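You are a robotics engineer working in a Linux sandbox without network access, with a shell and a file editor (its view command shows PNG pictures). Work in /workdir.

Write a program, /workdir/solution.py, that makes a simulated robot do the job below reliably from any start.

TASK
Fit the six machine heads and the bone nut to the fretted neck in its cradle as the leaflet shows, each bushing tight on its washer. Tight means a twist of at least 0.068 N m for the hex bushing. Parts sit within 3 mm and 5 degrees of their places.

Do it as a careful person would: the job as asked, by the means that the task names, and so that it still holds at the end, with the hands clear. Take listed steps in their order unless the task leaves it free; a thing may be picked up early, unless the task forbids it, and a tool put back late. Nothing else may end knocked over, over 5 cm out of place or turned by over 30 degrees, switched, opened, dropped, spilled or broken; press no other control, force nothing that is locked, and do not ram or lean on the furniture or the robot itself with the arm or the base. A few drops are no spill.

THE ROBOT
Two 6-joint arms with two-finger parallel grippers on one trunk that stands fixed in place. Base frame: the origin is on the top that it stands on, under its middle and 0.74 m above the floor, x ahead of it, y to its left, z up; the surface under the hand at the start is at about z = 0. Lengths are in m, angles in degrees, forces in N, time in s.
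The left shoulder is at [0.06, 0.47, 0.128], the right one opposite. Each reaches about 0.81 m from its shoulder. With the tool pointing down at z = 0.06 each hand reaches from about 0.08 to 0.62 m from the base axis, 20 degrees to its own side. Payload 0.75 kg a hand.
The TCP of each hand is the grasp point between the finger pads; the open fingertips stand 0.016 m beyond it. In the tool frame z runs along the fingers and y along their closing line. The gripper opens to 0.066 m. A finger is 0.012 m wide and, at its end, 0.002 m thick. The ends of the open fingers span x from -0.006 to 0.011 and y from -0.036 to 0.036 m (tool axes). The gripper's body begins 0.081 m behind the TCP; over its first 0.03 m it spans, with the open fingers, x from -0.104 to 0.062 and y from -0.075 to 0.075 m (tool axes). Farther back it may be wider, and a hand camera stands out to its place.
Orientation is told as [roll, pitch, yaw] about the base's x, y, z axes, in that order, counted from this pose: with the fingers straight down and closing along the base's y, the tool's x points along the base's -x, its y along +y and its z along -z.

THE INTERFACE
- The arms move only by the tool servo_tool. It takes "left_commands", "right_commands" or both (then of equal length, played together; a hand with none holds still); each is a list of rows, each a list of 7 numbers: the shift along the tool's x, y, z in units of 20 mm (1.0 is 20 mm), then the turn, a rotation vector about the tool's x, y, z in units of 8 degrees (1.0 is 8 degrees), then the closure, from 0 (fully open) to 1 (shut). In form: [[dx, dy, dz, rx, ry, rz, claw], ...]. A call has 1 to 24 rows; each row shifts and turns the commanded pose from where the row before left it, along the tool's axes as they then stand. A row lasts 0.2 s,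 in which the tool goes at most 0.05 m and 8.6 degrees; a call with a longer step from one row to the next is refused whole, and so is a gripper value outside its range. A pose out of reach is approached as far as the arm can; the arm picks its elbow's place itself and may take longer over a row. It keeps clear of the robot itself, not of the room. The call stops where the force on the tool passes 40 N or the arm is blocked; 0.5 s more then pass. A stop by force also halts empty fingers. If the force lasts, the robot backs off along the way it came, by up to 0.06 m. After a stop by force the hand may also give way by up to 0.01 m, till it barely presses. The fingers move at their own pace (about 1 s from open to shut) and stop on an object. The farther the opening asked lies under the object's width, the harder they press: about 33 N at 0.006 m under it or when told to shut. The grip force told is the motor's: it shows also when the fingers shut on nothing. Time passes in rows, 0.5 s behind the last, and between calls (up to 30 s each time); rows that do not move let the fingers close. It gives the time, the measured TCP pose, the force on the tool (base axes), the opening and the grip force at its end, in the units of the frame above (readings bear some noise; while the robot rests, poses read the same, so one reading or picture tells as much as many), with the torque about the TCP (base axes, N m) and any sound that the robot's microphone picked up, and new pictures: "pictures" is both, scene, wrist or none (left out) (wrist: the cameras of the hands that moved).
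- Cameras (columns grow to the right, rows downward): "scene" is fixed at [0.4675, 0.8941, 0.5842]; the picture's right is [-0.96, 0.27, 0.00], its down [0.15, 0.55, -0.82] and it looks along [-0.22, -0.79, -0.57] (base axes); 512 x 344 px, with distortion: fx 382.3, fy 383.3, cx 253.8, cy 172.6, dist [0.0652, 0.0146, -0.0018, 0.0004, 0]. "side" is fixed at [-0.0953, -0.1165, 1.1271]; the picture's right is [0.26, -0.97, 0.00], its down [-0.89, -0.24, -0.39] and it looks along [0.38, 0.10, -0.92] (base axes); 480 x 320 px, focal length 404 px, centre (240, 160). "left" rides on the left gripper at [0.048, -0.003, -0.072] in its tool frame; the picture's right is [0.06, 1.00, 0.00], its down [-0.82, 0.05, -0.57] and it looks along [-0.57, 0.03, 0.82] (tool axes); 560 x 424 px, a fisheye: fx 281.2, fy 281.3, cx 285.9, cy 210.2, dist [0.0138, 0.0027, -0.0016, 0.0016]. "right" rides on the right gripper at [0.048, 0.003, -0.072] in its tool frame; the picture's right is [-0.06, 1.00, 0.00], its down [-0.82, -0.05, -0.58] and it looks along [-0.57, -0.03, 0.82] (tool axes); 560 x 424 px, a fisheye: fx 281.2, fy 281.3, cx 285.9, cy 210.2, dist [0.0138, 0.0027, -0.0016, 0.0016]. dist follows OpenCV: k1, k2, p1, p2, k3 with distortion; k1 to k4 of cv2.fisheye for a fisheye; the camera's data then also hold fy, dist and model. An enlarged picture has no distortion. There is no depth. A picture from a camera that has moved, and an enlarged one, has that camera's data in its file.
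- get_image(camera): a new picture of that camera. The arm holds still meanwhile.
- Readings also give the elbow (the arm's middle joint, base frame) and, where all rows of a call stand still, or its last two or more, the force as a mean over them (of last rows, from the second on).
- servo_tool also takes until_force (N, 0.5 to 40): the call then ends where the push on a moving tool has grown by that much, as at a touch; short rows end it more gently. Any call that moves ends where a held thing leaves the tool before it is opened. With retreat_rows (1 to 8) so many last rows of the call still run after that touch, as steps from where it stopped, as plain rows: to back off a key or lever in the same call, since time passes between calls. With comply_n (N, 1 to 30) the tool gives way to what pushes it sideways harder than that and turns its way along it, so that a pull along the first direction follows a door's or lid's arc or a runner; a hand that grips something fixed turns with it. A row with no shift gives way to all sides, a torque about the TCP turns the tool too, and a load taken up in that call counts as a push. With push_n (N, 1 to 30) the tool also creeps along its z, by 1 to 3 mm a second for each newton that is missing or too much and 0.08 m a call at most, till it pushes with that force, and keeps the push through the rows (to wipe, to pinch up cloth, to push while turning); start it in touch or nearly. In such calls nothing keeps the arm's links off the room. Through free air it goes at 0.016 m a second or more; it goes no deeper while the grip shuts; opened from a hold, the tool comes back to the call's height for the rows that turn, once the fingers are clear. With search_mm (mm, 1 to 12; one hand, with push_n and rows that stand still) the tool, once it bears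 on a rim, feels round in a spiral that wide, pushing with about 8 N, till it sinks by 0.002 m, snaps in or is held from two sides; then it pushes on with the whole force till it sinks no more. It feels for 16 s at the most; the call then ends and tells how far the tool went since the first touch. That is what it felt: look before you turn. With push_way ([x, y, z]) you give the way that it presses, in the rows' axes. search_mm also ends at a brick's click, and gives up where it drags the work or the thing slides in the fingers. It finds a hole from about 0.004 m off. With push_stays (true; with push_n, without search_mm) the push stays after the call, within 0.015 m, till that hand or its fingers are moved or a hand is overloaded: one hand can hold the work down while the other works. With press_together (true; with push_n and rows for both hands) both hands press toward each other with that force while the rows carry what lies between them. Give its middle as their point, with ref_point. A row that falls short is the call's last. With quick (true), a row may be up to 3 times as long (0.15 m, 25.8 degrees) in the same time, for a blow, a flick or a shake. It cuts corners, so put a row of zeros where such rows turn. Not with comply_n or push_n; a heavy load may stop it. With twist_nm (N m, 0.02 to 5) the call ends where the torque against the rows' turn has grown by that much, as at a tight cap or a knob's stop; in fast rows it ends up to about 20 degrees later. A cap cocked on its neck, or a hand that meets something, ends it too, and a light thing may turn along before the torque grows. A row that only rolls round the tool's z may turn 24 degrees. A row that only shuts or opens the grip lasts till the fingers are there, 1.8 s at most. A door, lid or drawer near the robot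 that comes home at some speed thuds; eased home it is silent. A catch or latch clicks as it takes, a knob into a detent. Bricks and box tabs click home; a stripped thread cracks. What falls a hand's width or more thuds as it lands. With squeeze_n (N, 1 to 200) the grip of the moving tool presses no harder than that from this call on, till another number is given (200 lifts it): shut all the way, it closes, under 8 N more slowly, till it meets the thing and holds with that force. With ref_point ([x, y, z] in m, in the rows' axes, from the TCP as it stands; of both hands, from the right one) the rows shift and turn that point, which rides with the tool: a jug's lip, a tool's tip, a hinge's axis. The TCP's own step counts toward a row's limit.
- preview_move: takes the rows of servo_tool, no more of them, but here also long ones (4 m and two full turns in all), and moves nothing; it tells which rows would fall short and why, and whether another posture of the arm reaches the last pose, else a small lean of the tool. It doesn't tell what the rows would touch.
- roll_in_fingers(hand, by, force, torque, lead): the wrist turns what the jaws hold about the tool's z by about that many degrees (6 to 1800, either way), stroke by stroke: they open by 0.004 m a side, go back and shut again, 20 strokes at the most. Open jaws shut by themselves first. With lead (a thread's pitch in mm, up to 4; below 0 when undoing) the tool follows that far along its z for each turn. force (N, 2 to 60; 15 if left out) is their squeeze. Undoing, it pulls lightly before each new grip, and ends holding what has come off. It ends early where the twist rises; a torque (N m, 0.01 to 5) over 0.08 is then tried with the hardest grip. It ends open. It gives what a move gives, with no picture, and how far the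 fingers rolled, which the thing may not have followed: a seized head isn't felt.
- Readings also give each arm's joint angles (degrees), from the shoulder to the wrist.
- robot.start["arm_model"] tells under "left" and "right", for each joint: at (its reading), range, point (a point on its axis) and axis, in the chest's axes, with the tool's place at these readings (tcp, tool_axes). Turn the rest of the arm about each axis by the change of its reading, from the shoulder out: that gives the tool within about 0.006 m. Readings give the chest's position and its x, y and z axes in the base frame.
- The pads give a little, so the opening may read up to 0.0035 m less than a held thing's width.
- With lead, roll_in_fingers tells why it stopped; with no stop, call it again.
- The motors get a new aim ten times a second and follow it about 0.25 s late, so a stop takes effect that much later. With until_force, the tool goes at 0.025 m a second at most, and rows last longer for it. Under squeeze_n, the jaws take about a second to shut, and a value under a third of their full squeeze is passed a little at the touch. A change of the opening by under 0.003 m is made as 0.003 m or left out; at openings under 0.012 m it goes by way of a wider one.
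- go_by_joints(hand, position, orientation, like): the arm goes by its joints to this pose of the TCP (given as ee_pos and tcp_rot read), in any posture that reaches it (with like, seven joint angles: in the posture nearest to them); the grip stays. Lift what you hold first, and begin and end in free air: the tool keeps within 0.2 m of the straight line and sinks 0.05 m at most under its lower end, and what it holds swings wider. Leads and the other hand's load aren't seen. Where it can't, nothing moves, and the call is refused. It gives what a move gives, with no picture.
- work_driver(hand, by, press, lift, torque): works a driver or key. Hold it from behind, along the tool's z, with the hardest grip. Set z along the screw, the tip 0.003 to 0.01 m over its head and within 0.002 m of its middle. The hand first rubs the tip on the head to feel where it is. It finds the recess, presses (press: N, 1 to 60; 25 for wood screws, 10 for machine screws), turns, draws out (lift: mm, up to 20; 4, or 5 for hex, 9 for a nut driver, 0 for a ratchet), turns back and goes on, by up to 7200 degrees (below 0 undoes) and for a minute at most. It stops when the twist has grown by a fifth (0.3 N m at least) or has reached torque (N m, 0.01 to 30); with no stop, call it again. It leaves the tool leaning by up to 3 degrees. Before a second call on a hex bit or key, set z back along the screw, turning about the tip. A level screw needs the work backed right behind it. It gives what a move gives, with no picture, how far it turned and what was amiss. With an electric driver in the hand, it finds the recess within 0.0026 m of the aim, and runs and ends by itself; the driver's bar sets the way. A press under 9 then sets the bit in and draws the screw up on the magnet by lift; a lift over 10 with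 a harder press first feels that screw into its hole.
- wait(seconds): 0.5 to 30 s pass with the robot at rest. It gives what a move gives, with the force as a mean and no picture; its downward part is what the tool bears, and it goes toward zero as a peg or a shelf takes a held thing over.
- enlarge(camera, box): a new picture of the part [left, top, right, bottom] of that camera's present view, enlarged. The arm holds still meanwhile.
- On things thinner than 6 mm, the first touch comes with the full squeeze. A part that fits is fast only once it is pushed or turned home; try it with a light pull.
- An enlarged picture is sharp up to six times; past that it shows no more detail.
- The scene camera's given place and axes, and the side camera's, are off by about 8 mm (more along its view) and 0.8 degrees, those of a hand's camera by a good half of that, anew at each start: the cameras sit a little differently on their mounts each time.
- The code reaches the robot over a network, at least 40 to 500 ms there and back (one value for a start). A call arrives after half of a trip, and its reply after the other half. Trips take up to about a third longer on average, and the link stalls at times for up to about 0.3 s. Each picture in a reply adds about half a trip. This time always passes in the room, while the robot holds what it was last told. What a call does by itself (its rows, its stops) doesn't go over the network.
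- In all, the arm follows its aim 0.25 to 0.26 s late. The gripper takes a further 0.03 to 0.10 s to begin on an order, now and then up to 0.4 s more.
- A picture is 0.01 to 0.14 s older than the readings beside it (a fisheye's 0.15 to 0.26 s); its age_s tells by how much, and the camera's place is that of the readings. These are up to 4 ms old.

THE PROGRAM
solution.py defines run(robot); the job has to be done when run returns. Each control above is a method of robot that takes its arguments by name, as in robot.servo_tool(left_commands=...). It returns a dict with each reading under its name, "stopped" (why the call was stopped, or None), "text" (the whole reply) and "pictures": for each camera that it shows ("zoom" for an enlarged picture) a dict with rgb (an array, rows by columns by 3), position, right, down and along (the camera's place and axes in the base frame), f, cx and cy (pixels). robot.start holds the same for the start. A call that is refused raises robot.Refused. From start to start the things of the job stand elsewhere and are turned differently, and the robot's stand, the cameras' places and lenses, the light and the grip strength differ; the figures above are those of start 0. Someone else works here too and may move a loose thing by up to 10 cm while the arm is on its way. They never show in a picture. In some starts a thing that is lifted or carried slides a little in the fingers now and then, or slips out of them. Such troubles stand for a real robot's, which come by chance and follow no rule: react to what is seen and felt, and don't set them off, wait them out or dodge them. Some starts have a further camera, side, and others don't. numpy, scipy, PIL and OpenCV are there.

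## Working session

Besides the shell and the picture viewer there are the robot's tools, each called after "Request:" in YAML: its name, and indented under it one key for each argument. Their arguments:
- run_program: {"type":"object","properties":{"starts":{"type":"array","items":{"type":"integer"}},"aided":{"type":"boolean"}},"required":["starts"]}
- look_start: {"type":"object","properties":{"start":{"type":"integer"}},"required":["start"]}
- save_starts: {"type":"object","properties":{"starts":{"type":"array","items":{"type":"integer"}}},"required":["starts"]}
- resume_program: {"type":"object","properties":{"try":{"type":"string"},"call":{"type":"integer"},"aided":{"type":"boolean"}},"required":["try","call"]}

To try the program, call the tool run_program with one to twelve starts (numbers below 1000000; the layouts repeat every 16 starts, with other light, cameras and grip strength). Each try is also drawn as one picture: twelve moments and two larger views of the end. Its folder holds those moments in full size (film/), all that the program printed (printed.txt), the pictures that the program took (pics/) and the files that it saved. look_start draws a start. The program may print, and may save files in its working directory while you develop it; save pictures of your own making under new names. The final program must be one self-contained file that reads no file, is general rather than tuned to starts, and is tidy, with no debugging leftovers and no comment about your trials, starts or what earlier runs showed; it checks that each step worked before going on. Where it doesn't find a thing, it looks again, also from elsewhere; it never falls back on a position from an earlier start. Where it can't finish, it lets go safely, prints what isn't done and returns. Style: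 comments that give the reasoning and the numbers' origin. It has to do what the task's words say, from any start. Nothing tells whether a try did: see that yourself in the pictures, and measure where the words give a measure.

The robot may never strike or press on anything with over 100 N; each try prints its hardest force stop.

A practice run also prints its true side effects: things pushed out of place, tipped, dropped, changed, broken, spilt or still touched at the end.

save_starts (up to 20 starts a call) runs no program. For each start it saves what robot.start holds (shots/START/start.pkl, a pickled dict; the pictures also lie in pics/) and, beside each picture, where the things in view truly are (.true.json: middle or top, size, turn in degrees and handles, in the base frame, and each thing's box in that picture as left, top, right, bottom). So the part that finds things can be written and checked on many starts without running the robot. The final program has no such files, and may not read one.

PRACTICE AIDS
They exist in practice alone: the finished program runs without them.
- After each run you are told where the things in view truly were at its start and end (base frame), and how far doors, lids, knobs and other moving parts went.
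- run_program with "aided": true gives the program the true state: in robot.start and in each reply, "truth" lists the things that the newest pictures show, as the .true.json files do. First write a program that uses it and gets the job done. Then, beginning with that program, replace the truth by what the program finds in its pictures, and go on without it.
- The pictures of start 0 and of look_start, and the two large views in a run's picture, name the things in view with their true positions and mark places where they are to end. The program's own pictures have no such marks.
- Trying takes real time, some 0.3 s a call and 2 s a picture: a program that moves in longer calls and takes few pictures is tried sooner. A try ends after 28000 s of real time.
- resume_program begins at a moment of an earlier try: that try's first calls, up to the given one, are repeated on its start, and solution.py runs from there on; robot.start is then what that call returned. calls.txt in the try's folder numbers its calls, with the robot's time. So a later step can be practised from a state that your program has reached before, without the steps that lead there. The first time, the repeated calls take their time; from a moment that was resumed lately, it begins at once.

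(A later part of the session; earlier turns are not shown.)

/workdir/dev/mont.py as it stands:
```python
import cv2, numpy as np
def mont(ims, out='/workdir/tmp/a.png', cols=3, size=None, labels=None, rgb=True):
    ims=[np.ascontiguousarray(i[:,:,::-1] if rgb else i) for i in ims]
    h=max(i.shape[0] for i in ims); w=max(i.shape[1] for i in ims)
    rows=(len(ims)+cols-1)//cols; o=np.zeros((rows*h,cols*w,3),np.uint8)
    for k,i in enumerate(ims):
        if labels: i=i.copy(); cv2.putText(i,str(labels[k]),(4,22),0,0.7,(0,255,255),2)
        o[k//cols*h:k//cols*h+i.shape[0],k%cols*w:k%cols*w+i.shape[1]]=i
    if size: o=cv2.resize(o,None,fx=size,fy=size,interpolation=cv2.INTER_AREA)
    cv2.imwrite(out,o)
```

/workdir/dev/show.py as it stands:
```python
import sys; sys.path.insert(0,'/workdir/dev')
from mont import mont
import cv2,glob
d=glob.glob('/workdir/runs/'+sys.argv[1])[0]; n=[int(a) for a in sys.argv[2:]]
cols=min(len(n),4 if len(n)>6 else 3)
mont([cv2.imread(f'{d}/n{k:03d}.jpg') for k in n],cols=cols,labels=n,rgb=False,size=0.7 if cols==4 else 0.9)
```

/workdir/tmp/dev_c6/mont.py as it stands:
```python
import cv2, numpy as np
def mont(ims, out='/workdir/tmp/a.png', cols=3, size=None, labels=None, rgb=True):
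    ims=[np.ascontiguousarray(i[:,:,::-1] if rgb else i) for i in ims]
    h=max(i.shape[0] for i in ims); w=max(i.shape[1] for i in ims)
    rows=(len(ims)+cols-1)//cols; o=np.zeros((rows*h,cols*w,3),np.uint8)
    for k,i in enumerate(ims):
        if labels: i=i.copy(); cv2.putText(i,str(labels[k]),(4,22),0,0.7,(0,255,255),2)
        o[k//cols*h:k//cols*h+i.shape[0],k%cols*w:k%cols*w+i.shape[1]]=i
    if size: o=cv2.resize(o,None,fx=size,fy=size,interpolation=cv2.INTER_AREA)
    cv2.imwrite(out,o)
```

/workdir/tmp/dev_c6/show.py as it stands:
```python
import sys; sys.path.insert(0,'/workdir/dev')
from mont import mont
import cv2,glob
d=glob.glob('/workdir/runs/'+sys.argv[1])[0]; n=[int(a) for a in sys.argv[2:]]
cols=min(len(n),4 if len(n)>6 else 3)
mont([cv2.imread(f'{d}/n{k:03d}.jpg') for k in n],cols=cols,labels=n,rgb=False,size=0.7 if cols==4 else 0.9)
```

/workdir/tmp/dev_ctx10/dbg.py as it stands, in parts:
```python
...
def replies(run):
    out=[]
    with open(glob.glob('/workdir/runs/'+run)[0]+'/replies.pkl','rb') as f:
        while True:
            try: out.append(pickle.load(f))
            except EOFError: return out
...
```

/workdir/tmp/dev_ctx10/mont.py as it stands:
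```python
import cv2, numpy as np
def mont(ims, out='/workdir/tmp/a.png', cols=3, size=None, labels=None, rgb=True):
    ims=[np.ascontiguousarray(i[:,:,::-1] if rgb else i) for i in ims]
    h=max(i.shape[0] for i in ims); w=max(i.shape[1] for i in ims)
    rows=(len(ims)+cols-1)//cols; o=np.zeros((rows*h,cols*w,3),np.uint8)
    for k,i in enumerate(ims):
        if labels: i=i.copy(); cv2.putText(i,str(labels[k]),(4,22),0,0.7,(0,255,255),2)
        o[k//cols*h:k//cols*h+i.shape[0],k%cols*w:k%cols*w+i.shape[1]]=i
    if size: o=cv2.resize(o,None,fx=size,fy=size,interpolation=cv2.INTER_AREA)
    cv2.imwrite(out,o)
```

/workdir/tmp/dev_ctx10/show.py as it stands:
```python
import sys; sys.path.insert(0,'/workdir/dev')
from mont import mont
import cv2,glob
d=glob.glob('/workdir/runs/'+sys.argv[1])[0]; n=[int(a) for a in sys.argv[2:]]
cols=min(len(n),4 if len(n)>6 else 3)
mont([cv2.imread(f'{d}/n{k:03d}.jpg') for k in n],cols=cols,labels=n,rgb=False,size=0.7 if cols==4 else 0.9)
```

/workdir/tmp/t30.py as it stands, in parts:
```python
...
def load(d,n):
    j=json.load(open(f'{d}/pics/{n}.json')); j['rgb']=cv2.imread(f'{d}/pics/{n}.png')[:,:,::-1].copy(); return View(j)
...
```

```bash
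cd /workdir; for s in 97 111; do echo == $s; sed -n '/CHECKPOINT 0/,$p' runs/035_start$s/log.txt | cut -c1-220 | head -90; done
```

```text
== 97
[73 144] CHECKPOINT 0
[75 153] see 0.90 356 moved [-1.05  0.5   0.31] [-0.88  0.16 -0.94] #46
[83 162] descend [-0.5 -0.5  7.3] [0.4 0.6 4.5] [-0.8  0.8  1.1] -> [-0.83 -0.31 -0.46] 0.48
[84 163] gripped 13.60 33.10
[86 165] see 0.92 437 moved [0.09 0.02 0.98] [1.   1.   0.01] #47
[86 165] in hand True [-0.06 -0.37 -1.44] [0.37 1.28 0.67]
[92 177] descend [ 0.8 -2.4  8.8] [ 1.4 -0.6  5.5] [ 1.3 -0.3  2.5] -> [-0.63 -0.13  1.09] 0.92
[96 185] lookout #48
[98 188] lookout #49
[100 194] lookout #50
[100 194] large strip 0.89 0.99 [468.73 269.69  -0.96] -0.28 [(270, 0.99)]
[102 199] see 0.00 0 moved [0. 0. 0.] [0. 0. 0.] #51
[103 199] see 0.90 164 moved [ 0.57 -0.08  0.2 ] [-0.42 -0.38  2.08] #52
[104 199] see 0.91 176 moved [0.43 0.16 0.42] [-0.01 -0.16  3.94] #53
[105 199] see 0.90 187 moved [0.41 0.25 0.48] [ 0.04  0.24 -2.44] #54
[106 199] see 0.89 196 moved [0.41 0.31 0.6 ] [-0.2   0.35 -3.41] #55
[107 199] see 0.87 196 moved [0.44 0.35 0.53] [-0.08  0.27 -3.35] #56
[108 199] see 0.32 65 moved [-2.77  1.11  0.68] [-179.9     2.59   -0.09] #57
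[109 199] see 0.26 66 moved [-1.88 -0.91  0.78] [-179.52    3.55   -0.48] #58
[110 199] see 0.29 71 moved [-3.03 -1.43  1.09] [-179.98    0.19    0.22] #59
[111 199] see 0.33 75 moved [-3.29  1.15  0.66] [-179.19    2.72   -0.08] #60
[112 199] see 0.31 84 moved [-0.66 -0.47  1.33] [179.76   3.54  -1.  ] #61
[113 199] see 0.32 66 moved [-0.25  2.56  1.23] [-179.79   -2.61   -0.45] #62
[115 206] lookout #63
[116 206] spot steel [-46.18  68.51   6.  ] washer 0.12 22 [-50.54  63.72   1.5 ] -1.00 #64
[117 206] spot steel [420.03 -16.5   19.  ] washer 0.25 45 [424.44 -20.37  14.23] -1.00 #65
[119 211] lookout #66
[121 217] lookout #67
[122 217] spot steel [244.1  217.53   6.  ] washer 1.00 84 [242.43 214.54   0.91] -1.00 #68
[122 217] plan washer [242.43 214.54   0.91] cost 6.23 direct left grip 97
[124 223] see 0.92 187 moved [-0.72  0.54 -0.5 ] [-1.73 -0.58 -0.69] #69
[132 232] descend [-1.2 -0.6  6.7] [-1.3 -0.1  4.6] [-0.9  1.   2. ] -> [-0.12 -0.    0.38] 0.27
[135 236] gripped 12.60 32.70
[137 238] see 0.90 188 moved [0.19 1.54 0.46] [ 2.21 -0.21  0.05] #70
[137 238] in hand True [ 0.73 -2.8   1.98] [-0.3  -2.51 -0.03]
[139 241] see 0.68 229 moved [0.88 0.26 1.85] [ 0.52  0.23 -0.2 ] #71
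[140 241] see 0.91 185 moved [-0.   -0.07 -0.22] [-2.54  0.11  0.48] #72
[140 241] in hand True [ 0.74 -2.68  1.88] [ 0.26 -0.04  0.51]
[143 246] descend [-1.7 -1.7  5.3] [ 0.5 -1.8  4.2] -> [0.96 0.04 3.48] 0.40
[146 248] sink 3.70 [0.7 0.3 5.8 0. ] [-0.8  0.6  2.3  0. ] [-1.6  0.9 -1.6  0. ]
[147 248] see 0.90 158 moved [-0.01  0.08  0.31] [ 2.43 -0.46 -0.64] #73
[147 248] in hand True [ 0.71 -2.83  2.06] [ 0.05 -2.5  -0.1 ]
[147 248] sunk 5.30 [-1.62  1.01 -1.29] 2.80
[152 258] see 0.99 155 moved [-0.67  0.95 -8.18] [-0.06  0.09 -0.42] #74
[152 258] MISHAP a washer has been moved
[153 259] plan washer [488.34 355.54   9.33] cost 6.01 direct left grip 6
[155 265] see 0.99 136 moved [-0.1   0.79 -0.02] [-0.15 -0.12  0.05] #75
[163 275] descend [0.7 1.2 7.6] [0.  1.4 4.7] [ 1.3 -0.5  2.6] -> [ 0.62  0.41 -0.66] 0.28
[166 280] gripped 4.10 33.50
[168 283] MISHAP the fingers missed the washer
[169 284] plan washer [488.24 356.33   9.31] cost 6.00 direct left grip 90
[171 292] see 0.96 144 moved [ 0.97 -1.09 -0.12] [0.2  0.02 0.53] #76
[175 296] descend [0.  0.3 5.8] [ 0.5 -0.5  5.8] [ 1.  -0.3  3.5] -> [-0.39  0.01  0.36] 0.18
[178 300] gripped 12.90 33.10
[180 302] see 0.91 177 moved [-0.03 -0.98  0.94] [1.25 0.14 0.51] #77
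[180 302] in hand True [-0.07  0.57  3.04] [-0.35 -1.38  0.5 ]
[182 307] see 0.58 263 moved [-1.19  0.23  0.1 ] [1.16 1.6  1.04] #78
[182 307] MISHAP the strip is not where it was
[185 310] see 0.57 274 moved [-1.01  1.15 -1.14] [1.01 1.59 1.1 ] #79
[185 310] MISHAP the strip is not where it was
[191 320] descend [ 1.1 -2.6  7.1] [ 0.8 -0.4  3.1] [ 0.7 -0.3  2.8] -> [0.19 0.51 0.19] 0.40
[193 323] plan washer [232.48 207.93   1.5 ] cost 6.20 direct left grip 76
[195 327] see 0.93 186 moved [ 0.32 -0.57 -1.15] [-0.81 -1.7   0.35] #80
[202 337] descend [1.  2.5 4.7] [0.4 0.3 4. ] [-0.1  0.1  2.5] -> [0.25 0.2  0.74] 0.33
[205 341] gripped 0.00 25.80
[207 343] MISHAP the fingers missed the washer
[208 345] plan washer [232.78 207.38   0.35] cost 6.36 direct left grip 62
[210 349] see 0.91 185 moved [ 0.84  1.02 -0.12] [ 0.31 -0.32 -0.55] #81
[217 358] descend [ 0.8 -0.3  6. ] [-0.2 -0.3  5.1] [-1.2 -0.1  1.6] -> [-0.73  0.06  0.66] 0.77
[220 362] gripped 0.00 25.50
[222 364] MISHAP the fingers missed the washer
[223 366] plan washer [233.61 208.39   0.23] cost 6.37 direct left grip 153
[226 375] see 0.93 186 moved [-1.59  4.92  0.35] [ 0.3   1.92 -0.32] #82
[234 385] descend [-0.7  1.3  4.8] [-0.4  0.6  4.4] [ 0.6 -0.8  2.1] -> [0.22 0.39 0.35] 0.32
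[237 389] gripped 12.90 32.70
[239 390] see 0.91 175 moved [ 0.51 -0.02  1.24] [-0.36 -0.33 -0.27] #83
[239 390] in hand True [-0.31 -0.48  3.22] [ 0.13 -0.46  0.06]
[242 400] see 0.61 266 moved [-1.38  0.21  1.65] [ 0.55 -0.3   0.68] #84
[242 400] MISHAP the strip is not where it was
[245 403] see 0.61 269 moved [-1.21 -0.1   1.97] [ 0.44 -0.17  0.46] #85
[245 403] MISHAP the strip is not where it was
[251 414] descend [1.4 0.2 7.1] [0.7 0.6 3.7] [0.5 0.7 3. ] -> [-0.33  2.01  0.2 ] 0.39
[253 416] plan washer [232.  209.5   1.5] cost 6.23 direct left grip 139
[255 420] see 0.92 184 moved [ 1.03 -0.54 -1.04] [-0.55 -1.81  0.17] #86
[261 427] descend [-1.8  3.5  4.2] [ 0.8 -1.1  4.4] [0.1 0.  2. ] -> [ 0.53 -0.19  0.28] 0.22
[264 431] gripped 12.90 32.70
[266 433] see 0.94 179 moved [-1.05  0.25  0.61] [0.42 2.14 0.25] #87
[266 433] in hand True [1.28 0.32 2.23] [-0.12 -2.27  0.4 ]
[268 437] see 0.65 369 moved [-2.26  0.04  1.53] [-0.19 -0.17  0.56] #88
[269 437] see 0.90 180 moved [-0.03 -0.4   0.81] [-0.89  0.47  0.71] #89
== 111
[74 161] CHECKPOINT 0
[76 169] see 0.91 371 moved [ 0.15 -0.02 -0.38] [ 0.7  -0.51  0.18] #47
[84 181] descend [ 2.1 -0.6  7.5] [0.5 0.9 5. ] [-0.3  1.1  2.2] -> [1.06 0.03 0.68] 0.44
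[85 182] gripped 13.60 33.50
[87 184] see 0.96 444 moved [-0.08  0.06  0.79] [-0.61  0.48 -0.53] #48
[87 184] in hand True [ 0.08 -0.04 -0.12] [-0.31  0.91 -0.77]
[93 196] descend [-0.6 -0.4  7.4] [0.5 0.4 5.7] [1.  1.2 3.7] -> [0.96 0.92 0.68] 0.27
[97 205] lookout #49
[99 209] lookout #50
[101 215] lookout #51
[101 215] large strip 0.89 0.99 [428.84 322.77  -0.74] 0.49 [(323, 0.99)]
[103 221] see 0.97 8 moved [-2.28 -0.37  1.14] [-179.83   -3.02    0.52] #52
[104 221] see 0.92 166 moved [ 0.42 -0.16 -0.12] [-0.2  -0.37 -0.22] #53
[105 221] see 0.92 177 moved [0.33 0.14 0.36] [ 0.17 -0.03  1.63] #54
[106 221] see 0.91 190 moved [0.5  0.19 0.43] [ 0.11  0.22 -1.97] #55
[107 221] see 0.91 198 moved [0.59 0.3  0.67] [-0.13  0.23 -1.17] #56
[108 221] see 0.89 194 moved [0.73 0.34 0.73] [-0.11  0.08 -0.06] #57
[109 221] see 0.21 65 moved [ 2.5  -4.22  2.8 ] [-179.82   -1.95    0.22] #58
[110 221] see 0.26 68 moved [-2.44 -0.18  0.91] [179.79  -0.71  -0.92] #59
[111 221] see 0.23 72 moved [-4.77 -2.65  1.71] [179.19   0.81  -0.12] #60
[112 221] see 0.19 75 moved [-0.58 -1.18  0.84] [-179.38   -2.08    0.84] #61
[113 221] see 0.20 77 moved [-0.42  2.35  1.4 ] [-179.68   -6.19   -0.44] #62
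[114 221] see 0.46 32 moved [-0.82  3.41 -0.07] [-0.16 -0.13  0.91] #63
[116 232] see 0.31 171 moved [ 2.27  0.94 -3.27] [ 0.58 -0.68 -3.56] #64
[116 232] MISHAP a washer is no longer where it was
[119 238] lookout #65
[121 243] lookout #66
[123 249] lookout #67
[123 249] large strip 0.89 1.00 [428.78 322.86  -0.89] 0.46 [(323, 1.0)]
[125 255] see 0.65 39 moved [-1.37 -0.14 -0.81] [ 1.56  1.83 -2.69] #68
[126 255] see 0.92 164 moved [ 0.37 -0.23 -0.26] [-0.06 -0.33  0.37] #69
[127 255] see 0.91 179 moved [0.39 0.05 0.24] [0.16 0.08 2.81] #70
[128 255] see 0.89 188 moved [0.59 0.13 0.34] [ 0.15  0.15 -1.38] #71
[129 255] see 0.91 198 moved [0.71 0.26 0.53] [ 0.01  0.19 -1.03] #72
[130 255] see 0.89 191 moved [0.88 0.32 0.64] [-0.    0.07 -1.84] #73
[131 255] see 0.23 66 moved [ 2.74 -4.46  2.4 ] [-179.16    2.08    1.45] #74
[132 255] see 0.28 68 moved [-2.46  0.36  1.08] [-179.92    1.62    0.73] #75
[133 255] see 0.23 72 moved [-3.85 -2.69  1.25] [179.53  -3.05   0.46] #76
[134 255] see 0.28 74 moved [-2.77  0.38  0.5 ] [179.37  -1.3   -0.6 ] #77
[135 255] see 0.19 77 moved [-0.57  2.05  1.64] [-179.99   -1.89   -0.17] #78
[136 255] see 0.67 13 moved [-1.41  4.29 -0.15] [ 0.05 -0.05  0.94] #79
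[138 264] lookout #80
[140 269] lookout #81
[142 275] lookout #82
[143 275] spot steel [410.72 341.23  28.  ] washer 0.94 163 [409.21 339.57  16.91] 1.00 #83
[144 275] spot steel [410.71 308.95  28.  ] washer 0.91 182 [409.59 305.61  17.35] 1.00 #84
[146 284] lookout #85
[147 284] spot steel [390.5  122.49  19.  ] washer 0.18 56 [392.76 119.59  14.47] -1.00 #86
[148 284] spot steel [405.21 303.46  27.  ] washer 0.91 132 [408.28 305.4   19.16] 1.00 #87
[149 284] spot steel [405.1  237.56  26.  ] washer 0.57 65 [406.6  236.53  20.77] -1.00 #88
[151 291] lookout #89
[153 295] lookout #90
[154 295] spot steel [658.13 557.48   6.  ] washer 0.34 21 [664.33 567.5    1.83] -1.00 #91
[156 300] lookout #92
[157 300] spot steel [326.74 -98.24   6.  ] washer 0.10 30 [ 327.7  -105.47    1.62] -1.00 #93
[158 300] spot steel [ 329.14 -233.2     6.  ] washer 0.19 14 [ 333.21 -238.21   -0.3 ] 1.00 #94
[160 305] lookout #95
[161 305] spot steel [407.5  308.68  25.  ] washer 0.84 129 [409.33 306.4   16.6 ] 1.00 #96
[162 305] spot steel [648.82 562.7    6.  ] washer 0.22 49 [655.39 570.02   1.94] -1.00 #97
[163 305] spot steel [406.9  342.23  28.  ] washer 0.87 140 [409.16 340.49  17.62] 1.00 #98
[165 313] lookout #99
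[166 313] spot steel [112.5 191.1   6. ] washer 1.00 52 [110.58 190.73   0.79] -1.00 #100
[166 313] plan washer [110.58 190.73   0.79] cost 6.66 direct left grip 27
[168 319] see 0.95 191 moved [-0.94  0.61  0.21] [-1.71 -0.65  0.99] #101
[173 327] descend [0.8 2.  6.3] [0.2 2.4 3.4] [ 1.2 -1.2  2.7] -> [ 0.38 -0.34  0.39] 0.44
[176 331] gripped 12.80 33.00
[178 333] see 0.89 188 moved [-0.08 -0.42  0.67] [2.3  0.54 0.63] #102
[178 333] in hand True [-1.01  1.12  2.19] [-0.7  -3.02  0.92]
[180 338] see 0.63 232 moved [ 0.72 -0.06  1.28] [ 0.71  0.9  -0.29] #103
[180 338] MISHAP the strip is not where it was
[183 342] see 0.66 244 moved [ 0.54 -0.36 -0.1 ] [ 0.5   1.15 -0.14] #104
[184 342] see 0.88 186 moved [0.03 0.06 0.18] [-0.2   0.73 -0.24] #105
[184 342] in hand True [-1.06  1.15  2.36] [-1.44 -2.81  0.72]
[188 349] descend [-0.9  0.   5.8] [-0.9 -0.3  4. ] -> [ 0.51 -0.46  2.61] 0.76
[191 352] sink 3.70 [ 1.  -0.7  4.6  1.3] [-0.9 -0.3  0.9  0.6] [ 0.  -0.3 -1.   0.1]
[192 352] see 0.89 155 moved [-0.02 -0.19 -0.35] [-0.27 -0.75  0.08] #106
[192 352] in hand True [-0.92  1.    2.02] [-0.68 -2.55  0.79]
[192 352] sunk 4.69 [-0.   -0.51 -1.35] 0.72
[197 364] see 0.97 167 moved [ 0.06 -0.57 -8.35] [0.23 0.43 0.74] #107
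[197 364] MISHAP a washer has been moved
[198 366] plan washer [448.03 407.43   9.3 ] cost 6.03 direct left grip 20
[201 376] see 0.95 152 moved [ 0.36 -0.4   0.5 ] [ 0.07 -0.35 -0.07] #108
[207 385] descend [ 0.7 -1.8  5. ] [-1.5 -0.4  4.3] [0.2 0.8 3.3] -> [-0.46  0.68  0.37] 0.74
[210 389] gripped 12.80 33.20
[212 391] see 0.90 191 moved [-0.28  0.75  0.24] [-2.57 -4.53 -1.98] #109
[212 391] in hand True [-0.84  1.47  2.89] [ 3.51  3.2  -2.35]
[214 396] see 0.53 218 moved [0.08 0.5  0.22] [0.67 0.96 0.4 ] #110
[214 396] MISHAP the strip is not where it was
[217 400] see 0.57 218 moved [0.62 0.5  0.14] [0.73 2.22 0.49] #111
[217 400] MISHAP the strip is not where it was
```

```bash
cd /workdir; python3 dev/show.py 035_start97 71 74 78 51 50 70; cp tmp/a.png tmp/b.png;  python3 dev/show.py 035_start111 52 63 64 83 87 88
```

```text
(no output)
```

View /workdir/tmp/b.png

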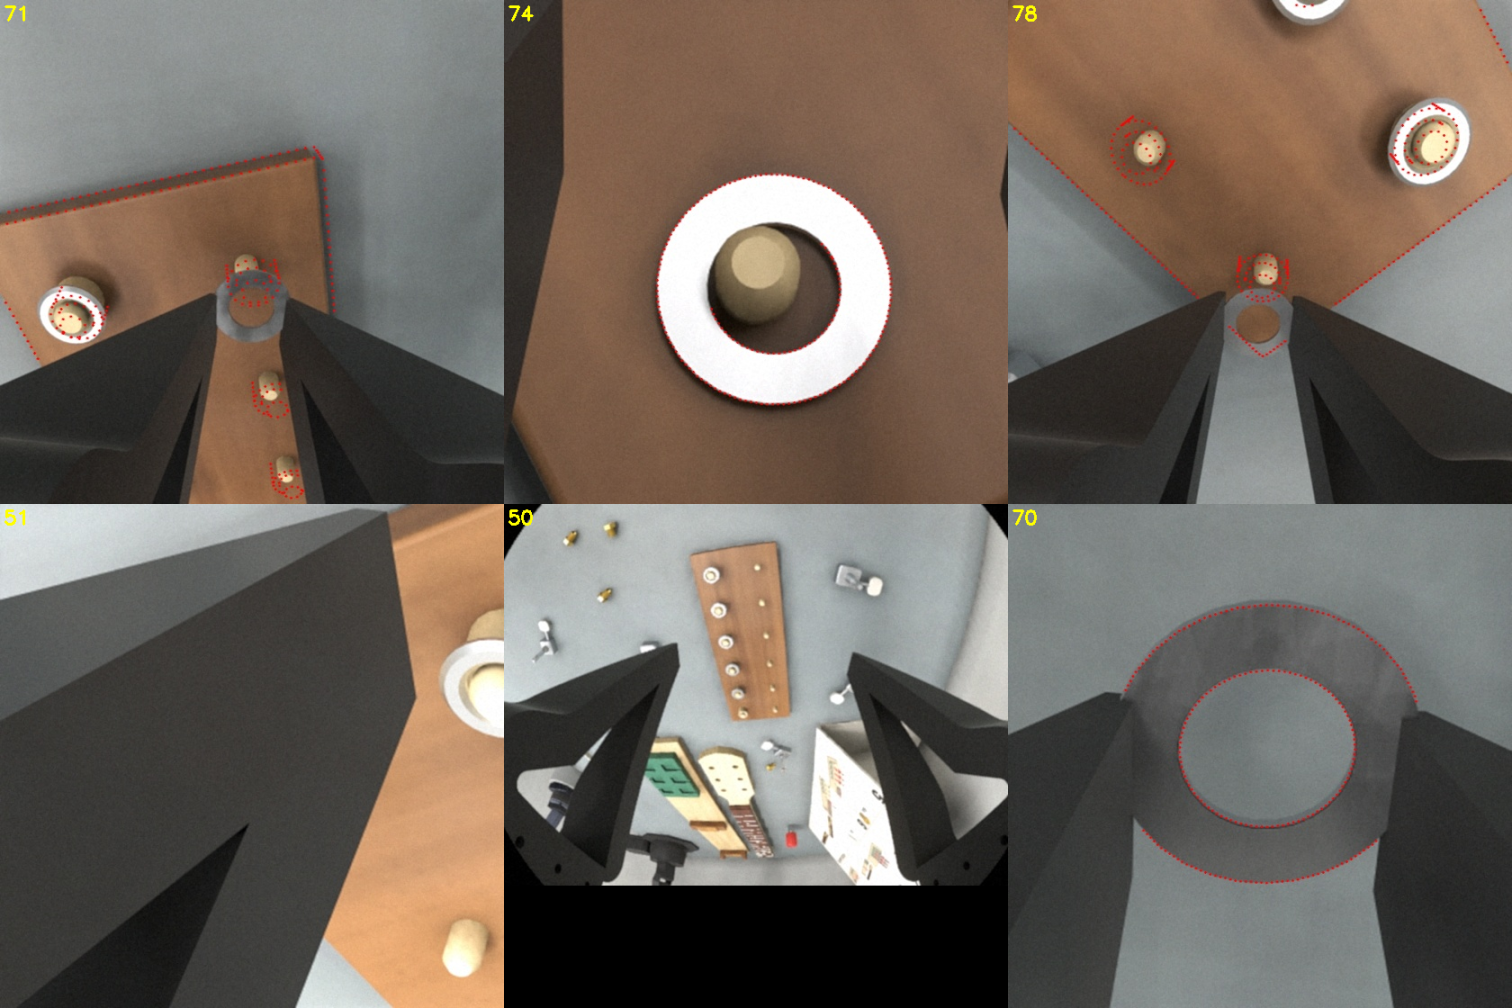

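View /workdir/tmp/a.png

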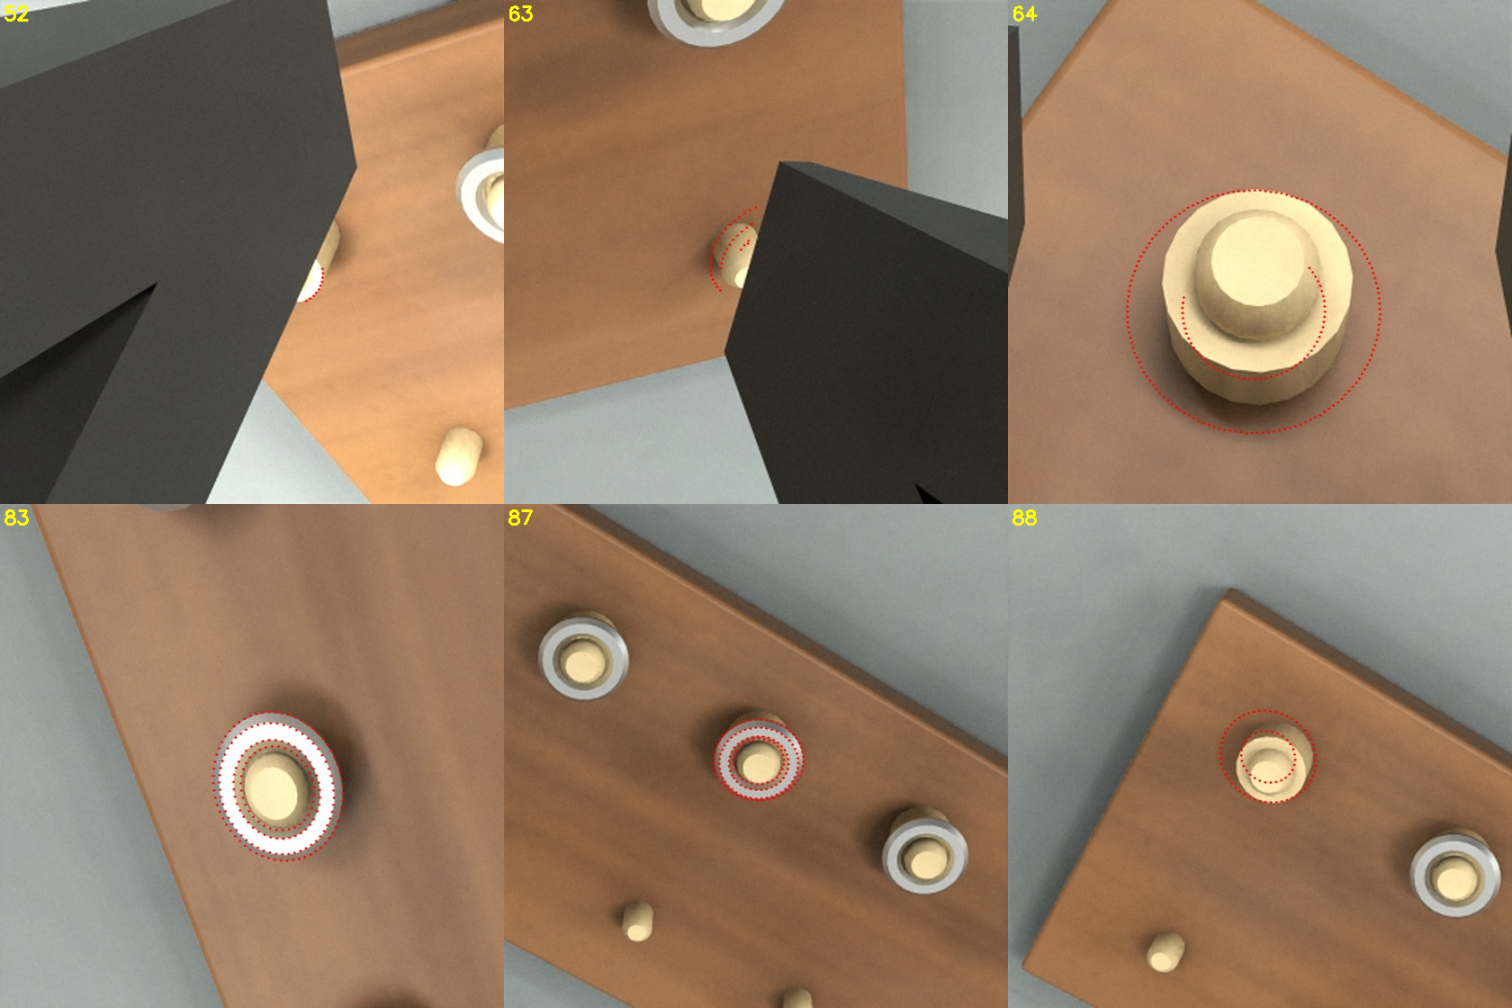

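```bash
cd /workdir; grep -h "gripped" runs/035_start*/log.txt | tr '\n' ';'; echo; cat > tmp/t40.py <<'EOF'
import sys,pickle,glob,re,numpy as np
np.set_printoptions(precision=1,suppress=True,linewidth=200)
for d in sorted(glob.glob('runs/%s_start*'%sys.argv[1])):
    R=[]
    with open(d+'/replies.pkl','rb') as f:
        while True:
            try: R.append(pickle.load(f))
            except EOFError: break
    for i,r in enumerate(R):
        if r[2].get('push_n') and not R[i-1][2].get('push_n') and i+2<len(R) and R[i+1][2].get('push_n'):
            p=[1000*np.array(R[i+k][3]['left_ee_pos']) for k in (-1,0,1,2)]
            print(d[-8:],r[0],p[0],[ (q-p[0]) for q in p[1:]],[round(R[i+k][3]['left_ft_force'][2],1) for k in (-1,0,1,2)],[round(1000*R[i+k][3]['left_grip_width'],1) for k in (0,1,2)],[round(R[i+k][3]['t']-R[i+k-1][3]['t'],1) for k in (0,1,2)])
print(R[i][3].keys())
EOF
python3 tmp/t40.py 035; python3 dev/show.py 035_start97 80 81 82 83
```

```text
[81 201] gripped 13.20 32.90;[149 320] gripped 12.30 32.90;[189 392] gripped 12.80 33.20;[214 439] gripped 12.80 32.90;[240 484] gripped 12.80 33.00;[267 532] gripped 12.80 33.20;[79 191] gripped 13.30 21.80;[121 266] gripped 13.00 22.20;[145 313] gripped 13.00 21.50;[85 182] gripped 13.60 33.50;[176 331] gripped 12.80 33.00;[210 389] gripped 12.80 33.20;[234 429] gripped 12.80 32.70;[265 480] gripped 12.80 33.70;[292 529] gripped 12.80 33.20;[84 163] gripped 13.60 33.10;[135 236] gripped 12.60 32.70;[166 280] gripped 4.10 33.50;[178 300] gripped 12.90 33.10;[205 341] gripped 0.00 25.80;[220 362] gripped 0.00 25.50;[237 389] gripped 12.90 32.70;[264 431] gripped 12.90 32.70;[293 474] gripped 12.90 33.10;
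start103 147 [195.5 238.7  18.9] [array([ 1. , -1.5, -2.7]), array([ 0.3, -0.5, -2.3]), array([ 0.3, -0.6, -2.4])] [2.5, 17.3, 8.7, 8.7] [23.1, 12.3, 12.3] [1.7, 2.0, 1.1]
start103 187 [180.2 244.2  18.9] [array([ 0.1, -0.5, -2.5]), array([-0.8,  0.5, -2.4]), array([-0.7,  0.4, -2.4])] [2.2, 13.8, 6.3, 5.6] [23.5, 12.8, 12.8] [1.8, 2.1, 1.1]
start103 212 [243.5 207.1  18.7] [array([ 0.5, -1.3, -2.3]), array([-0.9, -2.1, -2.2]), array([-0.9, -2.1, -2.2])] [1.7, 13.5, 7.4, 8.4] [22.7, 12.8, 12.8] [1.9, 2.0, 1.2]
start103 238 [243.8 207.6  18.1] [array([ 0.5, -0.7, -1.8]), array([ 0. , -0.3, -1.9]), array([ 0. , -0.4, -1.9])] [3.2, 14.0, 10.9, 12.8] [22.9, 12.8, 12.8] [1.7, 2.0, 1.2]
start103 265 [243. 208.  18.] [array([ 0.3, -0.9, -1.7]), array([ 0.1, -1.9, -1.6]), array([-0.1, -1.5, -1.6])] [1.0, 15.6, 2.2, 1.2] [22.4, 12.8, 12.8] [1.9, 3.0, 1.3]
start106 119 [249.8 246.4  18.4] [array([-0.2,  0.1, -2.1]), array([-1.5, -0.7, -1.9]), array([-1.3, -0.8, -1.9])] [0.9, 16.0, 6.7, 7.1] [23.1, 13.0, 13.0] [1.8, 2.0, 1.2]
start106 143 [256.3 256.1  18.2] [array([-0.5,  0.3, -1.8]), array([-0.9, -2.7, -1.5]), array([-0.9, -2.7, -1.5])] [2.0, 13.3, 4.6, 3.0] [22.7, 13.0, 13.0] [1.8, 2.8, 1.2]
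start111 174 [107.9 188.3  19.1] [array([ 0.1, -1. , -2. ]), array([-0.8, -1.5, -1.9]), array([-0.8, -1.5, -1.9])] [3.3, 18.1, 7.2, 8.8] [23.2, 12.8, 12.8] [1.7, 1.8, 1.1]
start111 208 [448.1 401.6  27.9] [array([ 2.6, -0.5, -2.9]), array([ 2.7, -1. , -2.9]), array([ 2.6, -1. , -2.9])] [2.1, 8.1, 4.2, 4.4] [22.9, 12.8, 12.8] [1.7, 1.9, 1.0]
start111 232 [321.8 247.4  18.2] [array([ 0.6, -0.7, -1.6]), array([ 1.1, -0.9, -1.5]), array([ 1.1, -0.8, -1.5])] [1.2, 14.5, 6.9, 6.1] [22.3, 12.8, 12.8] [1.6, 1.9, 1.0]
start111 263 [451.3 404.3  27.2] [array([ 2.2, -0.3, -1.8]), array([ 1.8, -2.2, -2.1]), array([ 1.8, -2.2, -2.1])] [0.8, 9.3, 5.0, 5.2] [22.9, 12.8, 12.8] [1.7, 1.8, 1.1]
start111 290 [446.7 402.6  27.7] [array([ 0.9, -0.4, -2.5]), array([ 2.2, -0.4, -2.6]), array([ 2.3, -0.4, -2.6])] [0.5, 8.4, 6.0, 6.0] [22.3, 12.8, 12.8] [1.7, 1.8, 1.0]
_start97 133 [245.9 205.4  19.6] [array([ 0.1,  0.2, -1.9]), array([-0.2, -1.3, -1.9]), array([-0.1, -1.5, -1.9])] [1.3, 14.1, 8.3, 8.7] [23.7, 12.6, 12.6] [1.4, 1.7, 0.8]
_start97 164 [496.7 359.   27. ] [array([ 2.7, -0.7, -0.1]), array([ 3.3, -1. ,  0.4]), array([ 3.3, -1. ,  0.4])] [-4.1, 1.0, 7.1, 5.1] [22.5, 4.1, 4.1] [1.5, 2.4, 0.9]
_start97 176 [496.6 349.8  27.9] [array([ 1.4, -0.1, -2.6]), array([ 1.3, -0.3, -2.4]), array([ 1.3, -0.3, -2.4])] [1.7, 12.3, 4.9, 5.0] [23.2, 12.9, 12.9] [1.4, 1.7, 0.8]
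_start97 203 [239.9 199.   19.7] [array([ 1.9, -3.1,  0.1]), array([ 2.8, -4.7, -0.8]), array([ 2.8, -4.7, -0.8])] [-4.2, 1.7, 15.9, 16.3] [22.8, 0.0, 0.0] [1.4, 1.7, 0.8]
_start97 218 [240.3 201.8  19.5] [array([ 2.2, -2.8,  0.3]), array([ 3.2, -4.5, -0.3]), array([ 3.2, -4.5, -0.3])] [-3.1, 2.8, 11.1, 11.1] [23.0, 0.0, 0.0] [1.5, 1.8, 0.9]
_start97 235 [233.  207.7  19.3] [array([ 0.5, -1.3, -2.2]), array([ 0.4, -2.2, -2.3]), array([ 0.4, -2.3, -2.3])] [0.2, 15.5, 7.7, 7.1] [22.3, 12.9, 12.9] [1.5, 1.6, 0.9]
_start97 262 [240.8 201.   19.3] [array([ 0.5, -1. , -1.8]), array([-0.7, -1.5, -1.9]), array([-0.7, -1.5, -1.9])] [3.2, 12.2, 7.1, 8.7] [22.3, 12.9, 12.9] [1.4, 1.7, 0.8]
_start97 291 [489.3 318.1  26.6] [array([ 3. , -0.8, -0.6]), array([ 5.9, -1.5, -0.7]), array([ 5.8, -1.5, -0.7])] [-1.9, 1.2, 8.4, 6.7] [22.8, 12.9, 12.9] [1.4, 2.5, 0.8]
dict_keys(['stopped', 't', 'left_ee_pos', 'left_tcp_rot', 'left_ft_force', 'left_ft_torque', 'left_grip_width', 'left_gripper_force', 'left_joint angles', 'left_elbow', 'right_ee_pos', 'right_tcp_rot', 'right_ft_force', 'right_ft_torque', 'right_grip_width', 'right_gripper_force', 'right_joint angles', 'right_elbow', "left joints allow a turn about the tool's z of", 'chest position', 'chest axes'])
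```

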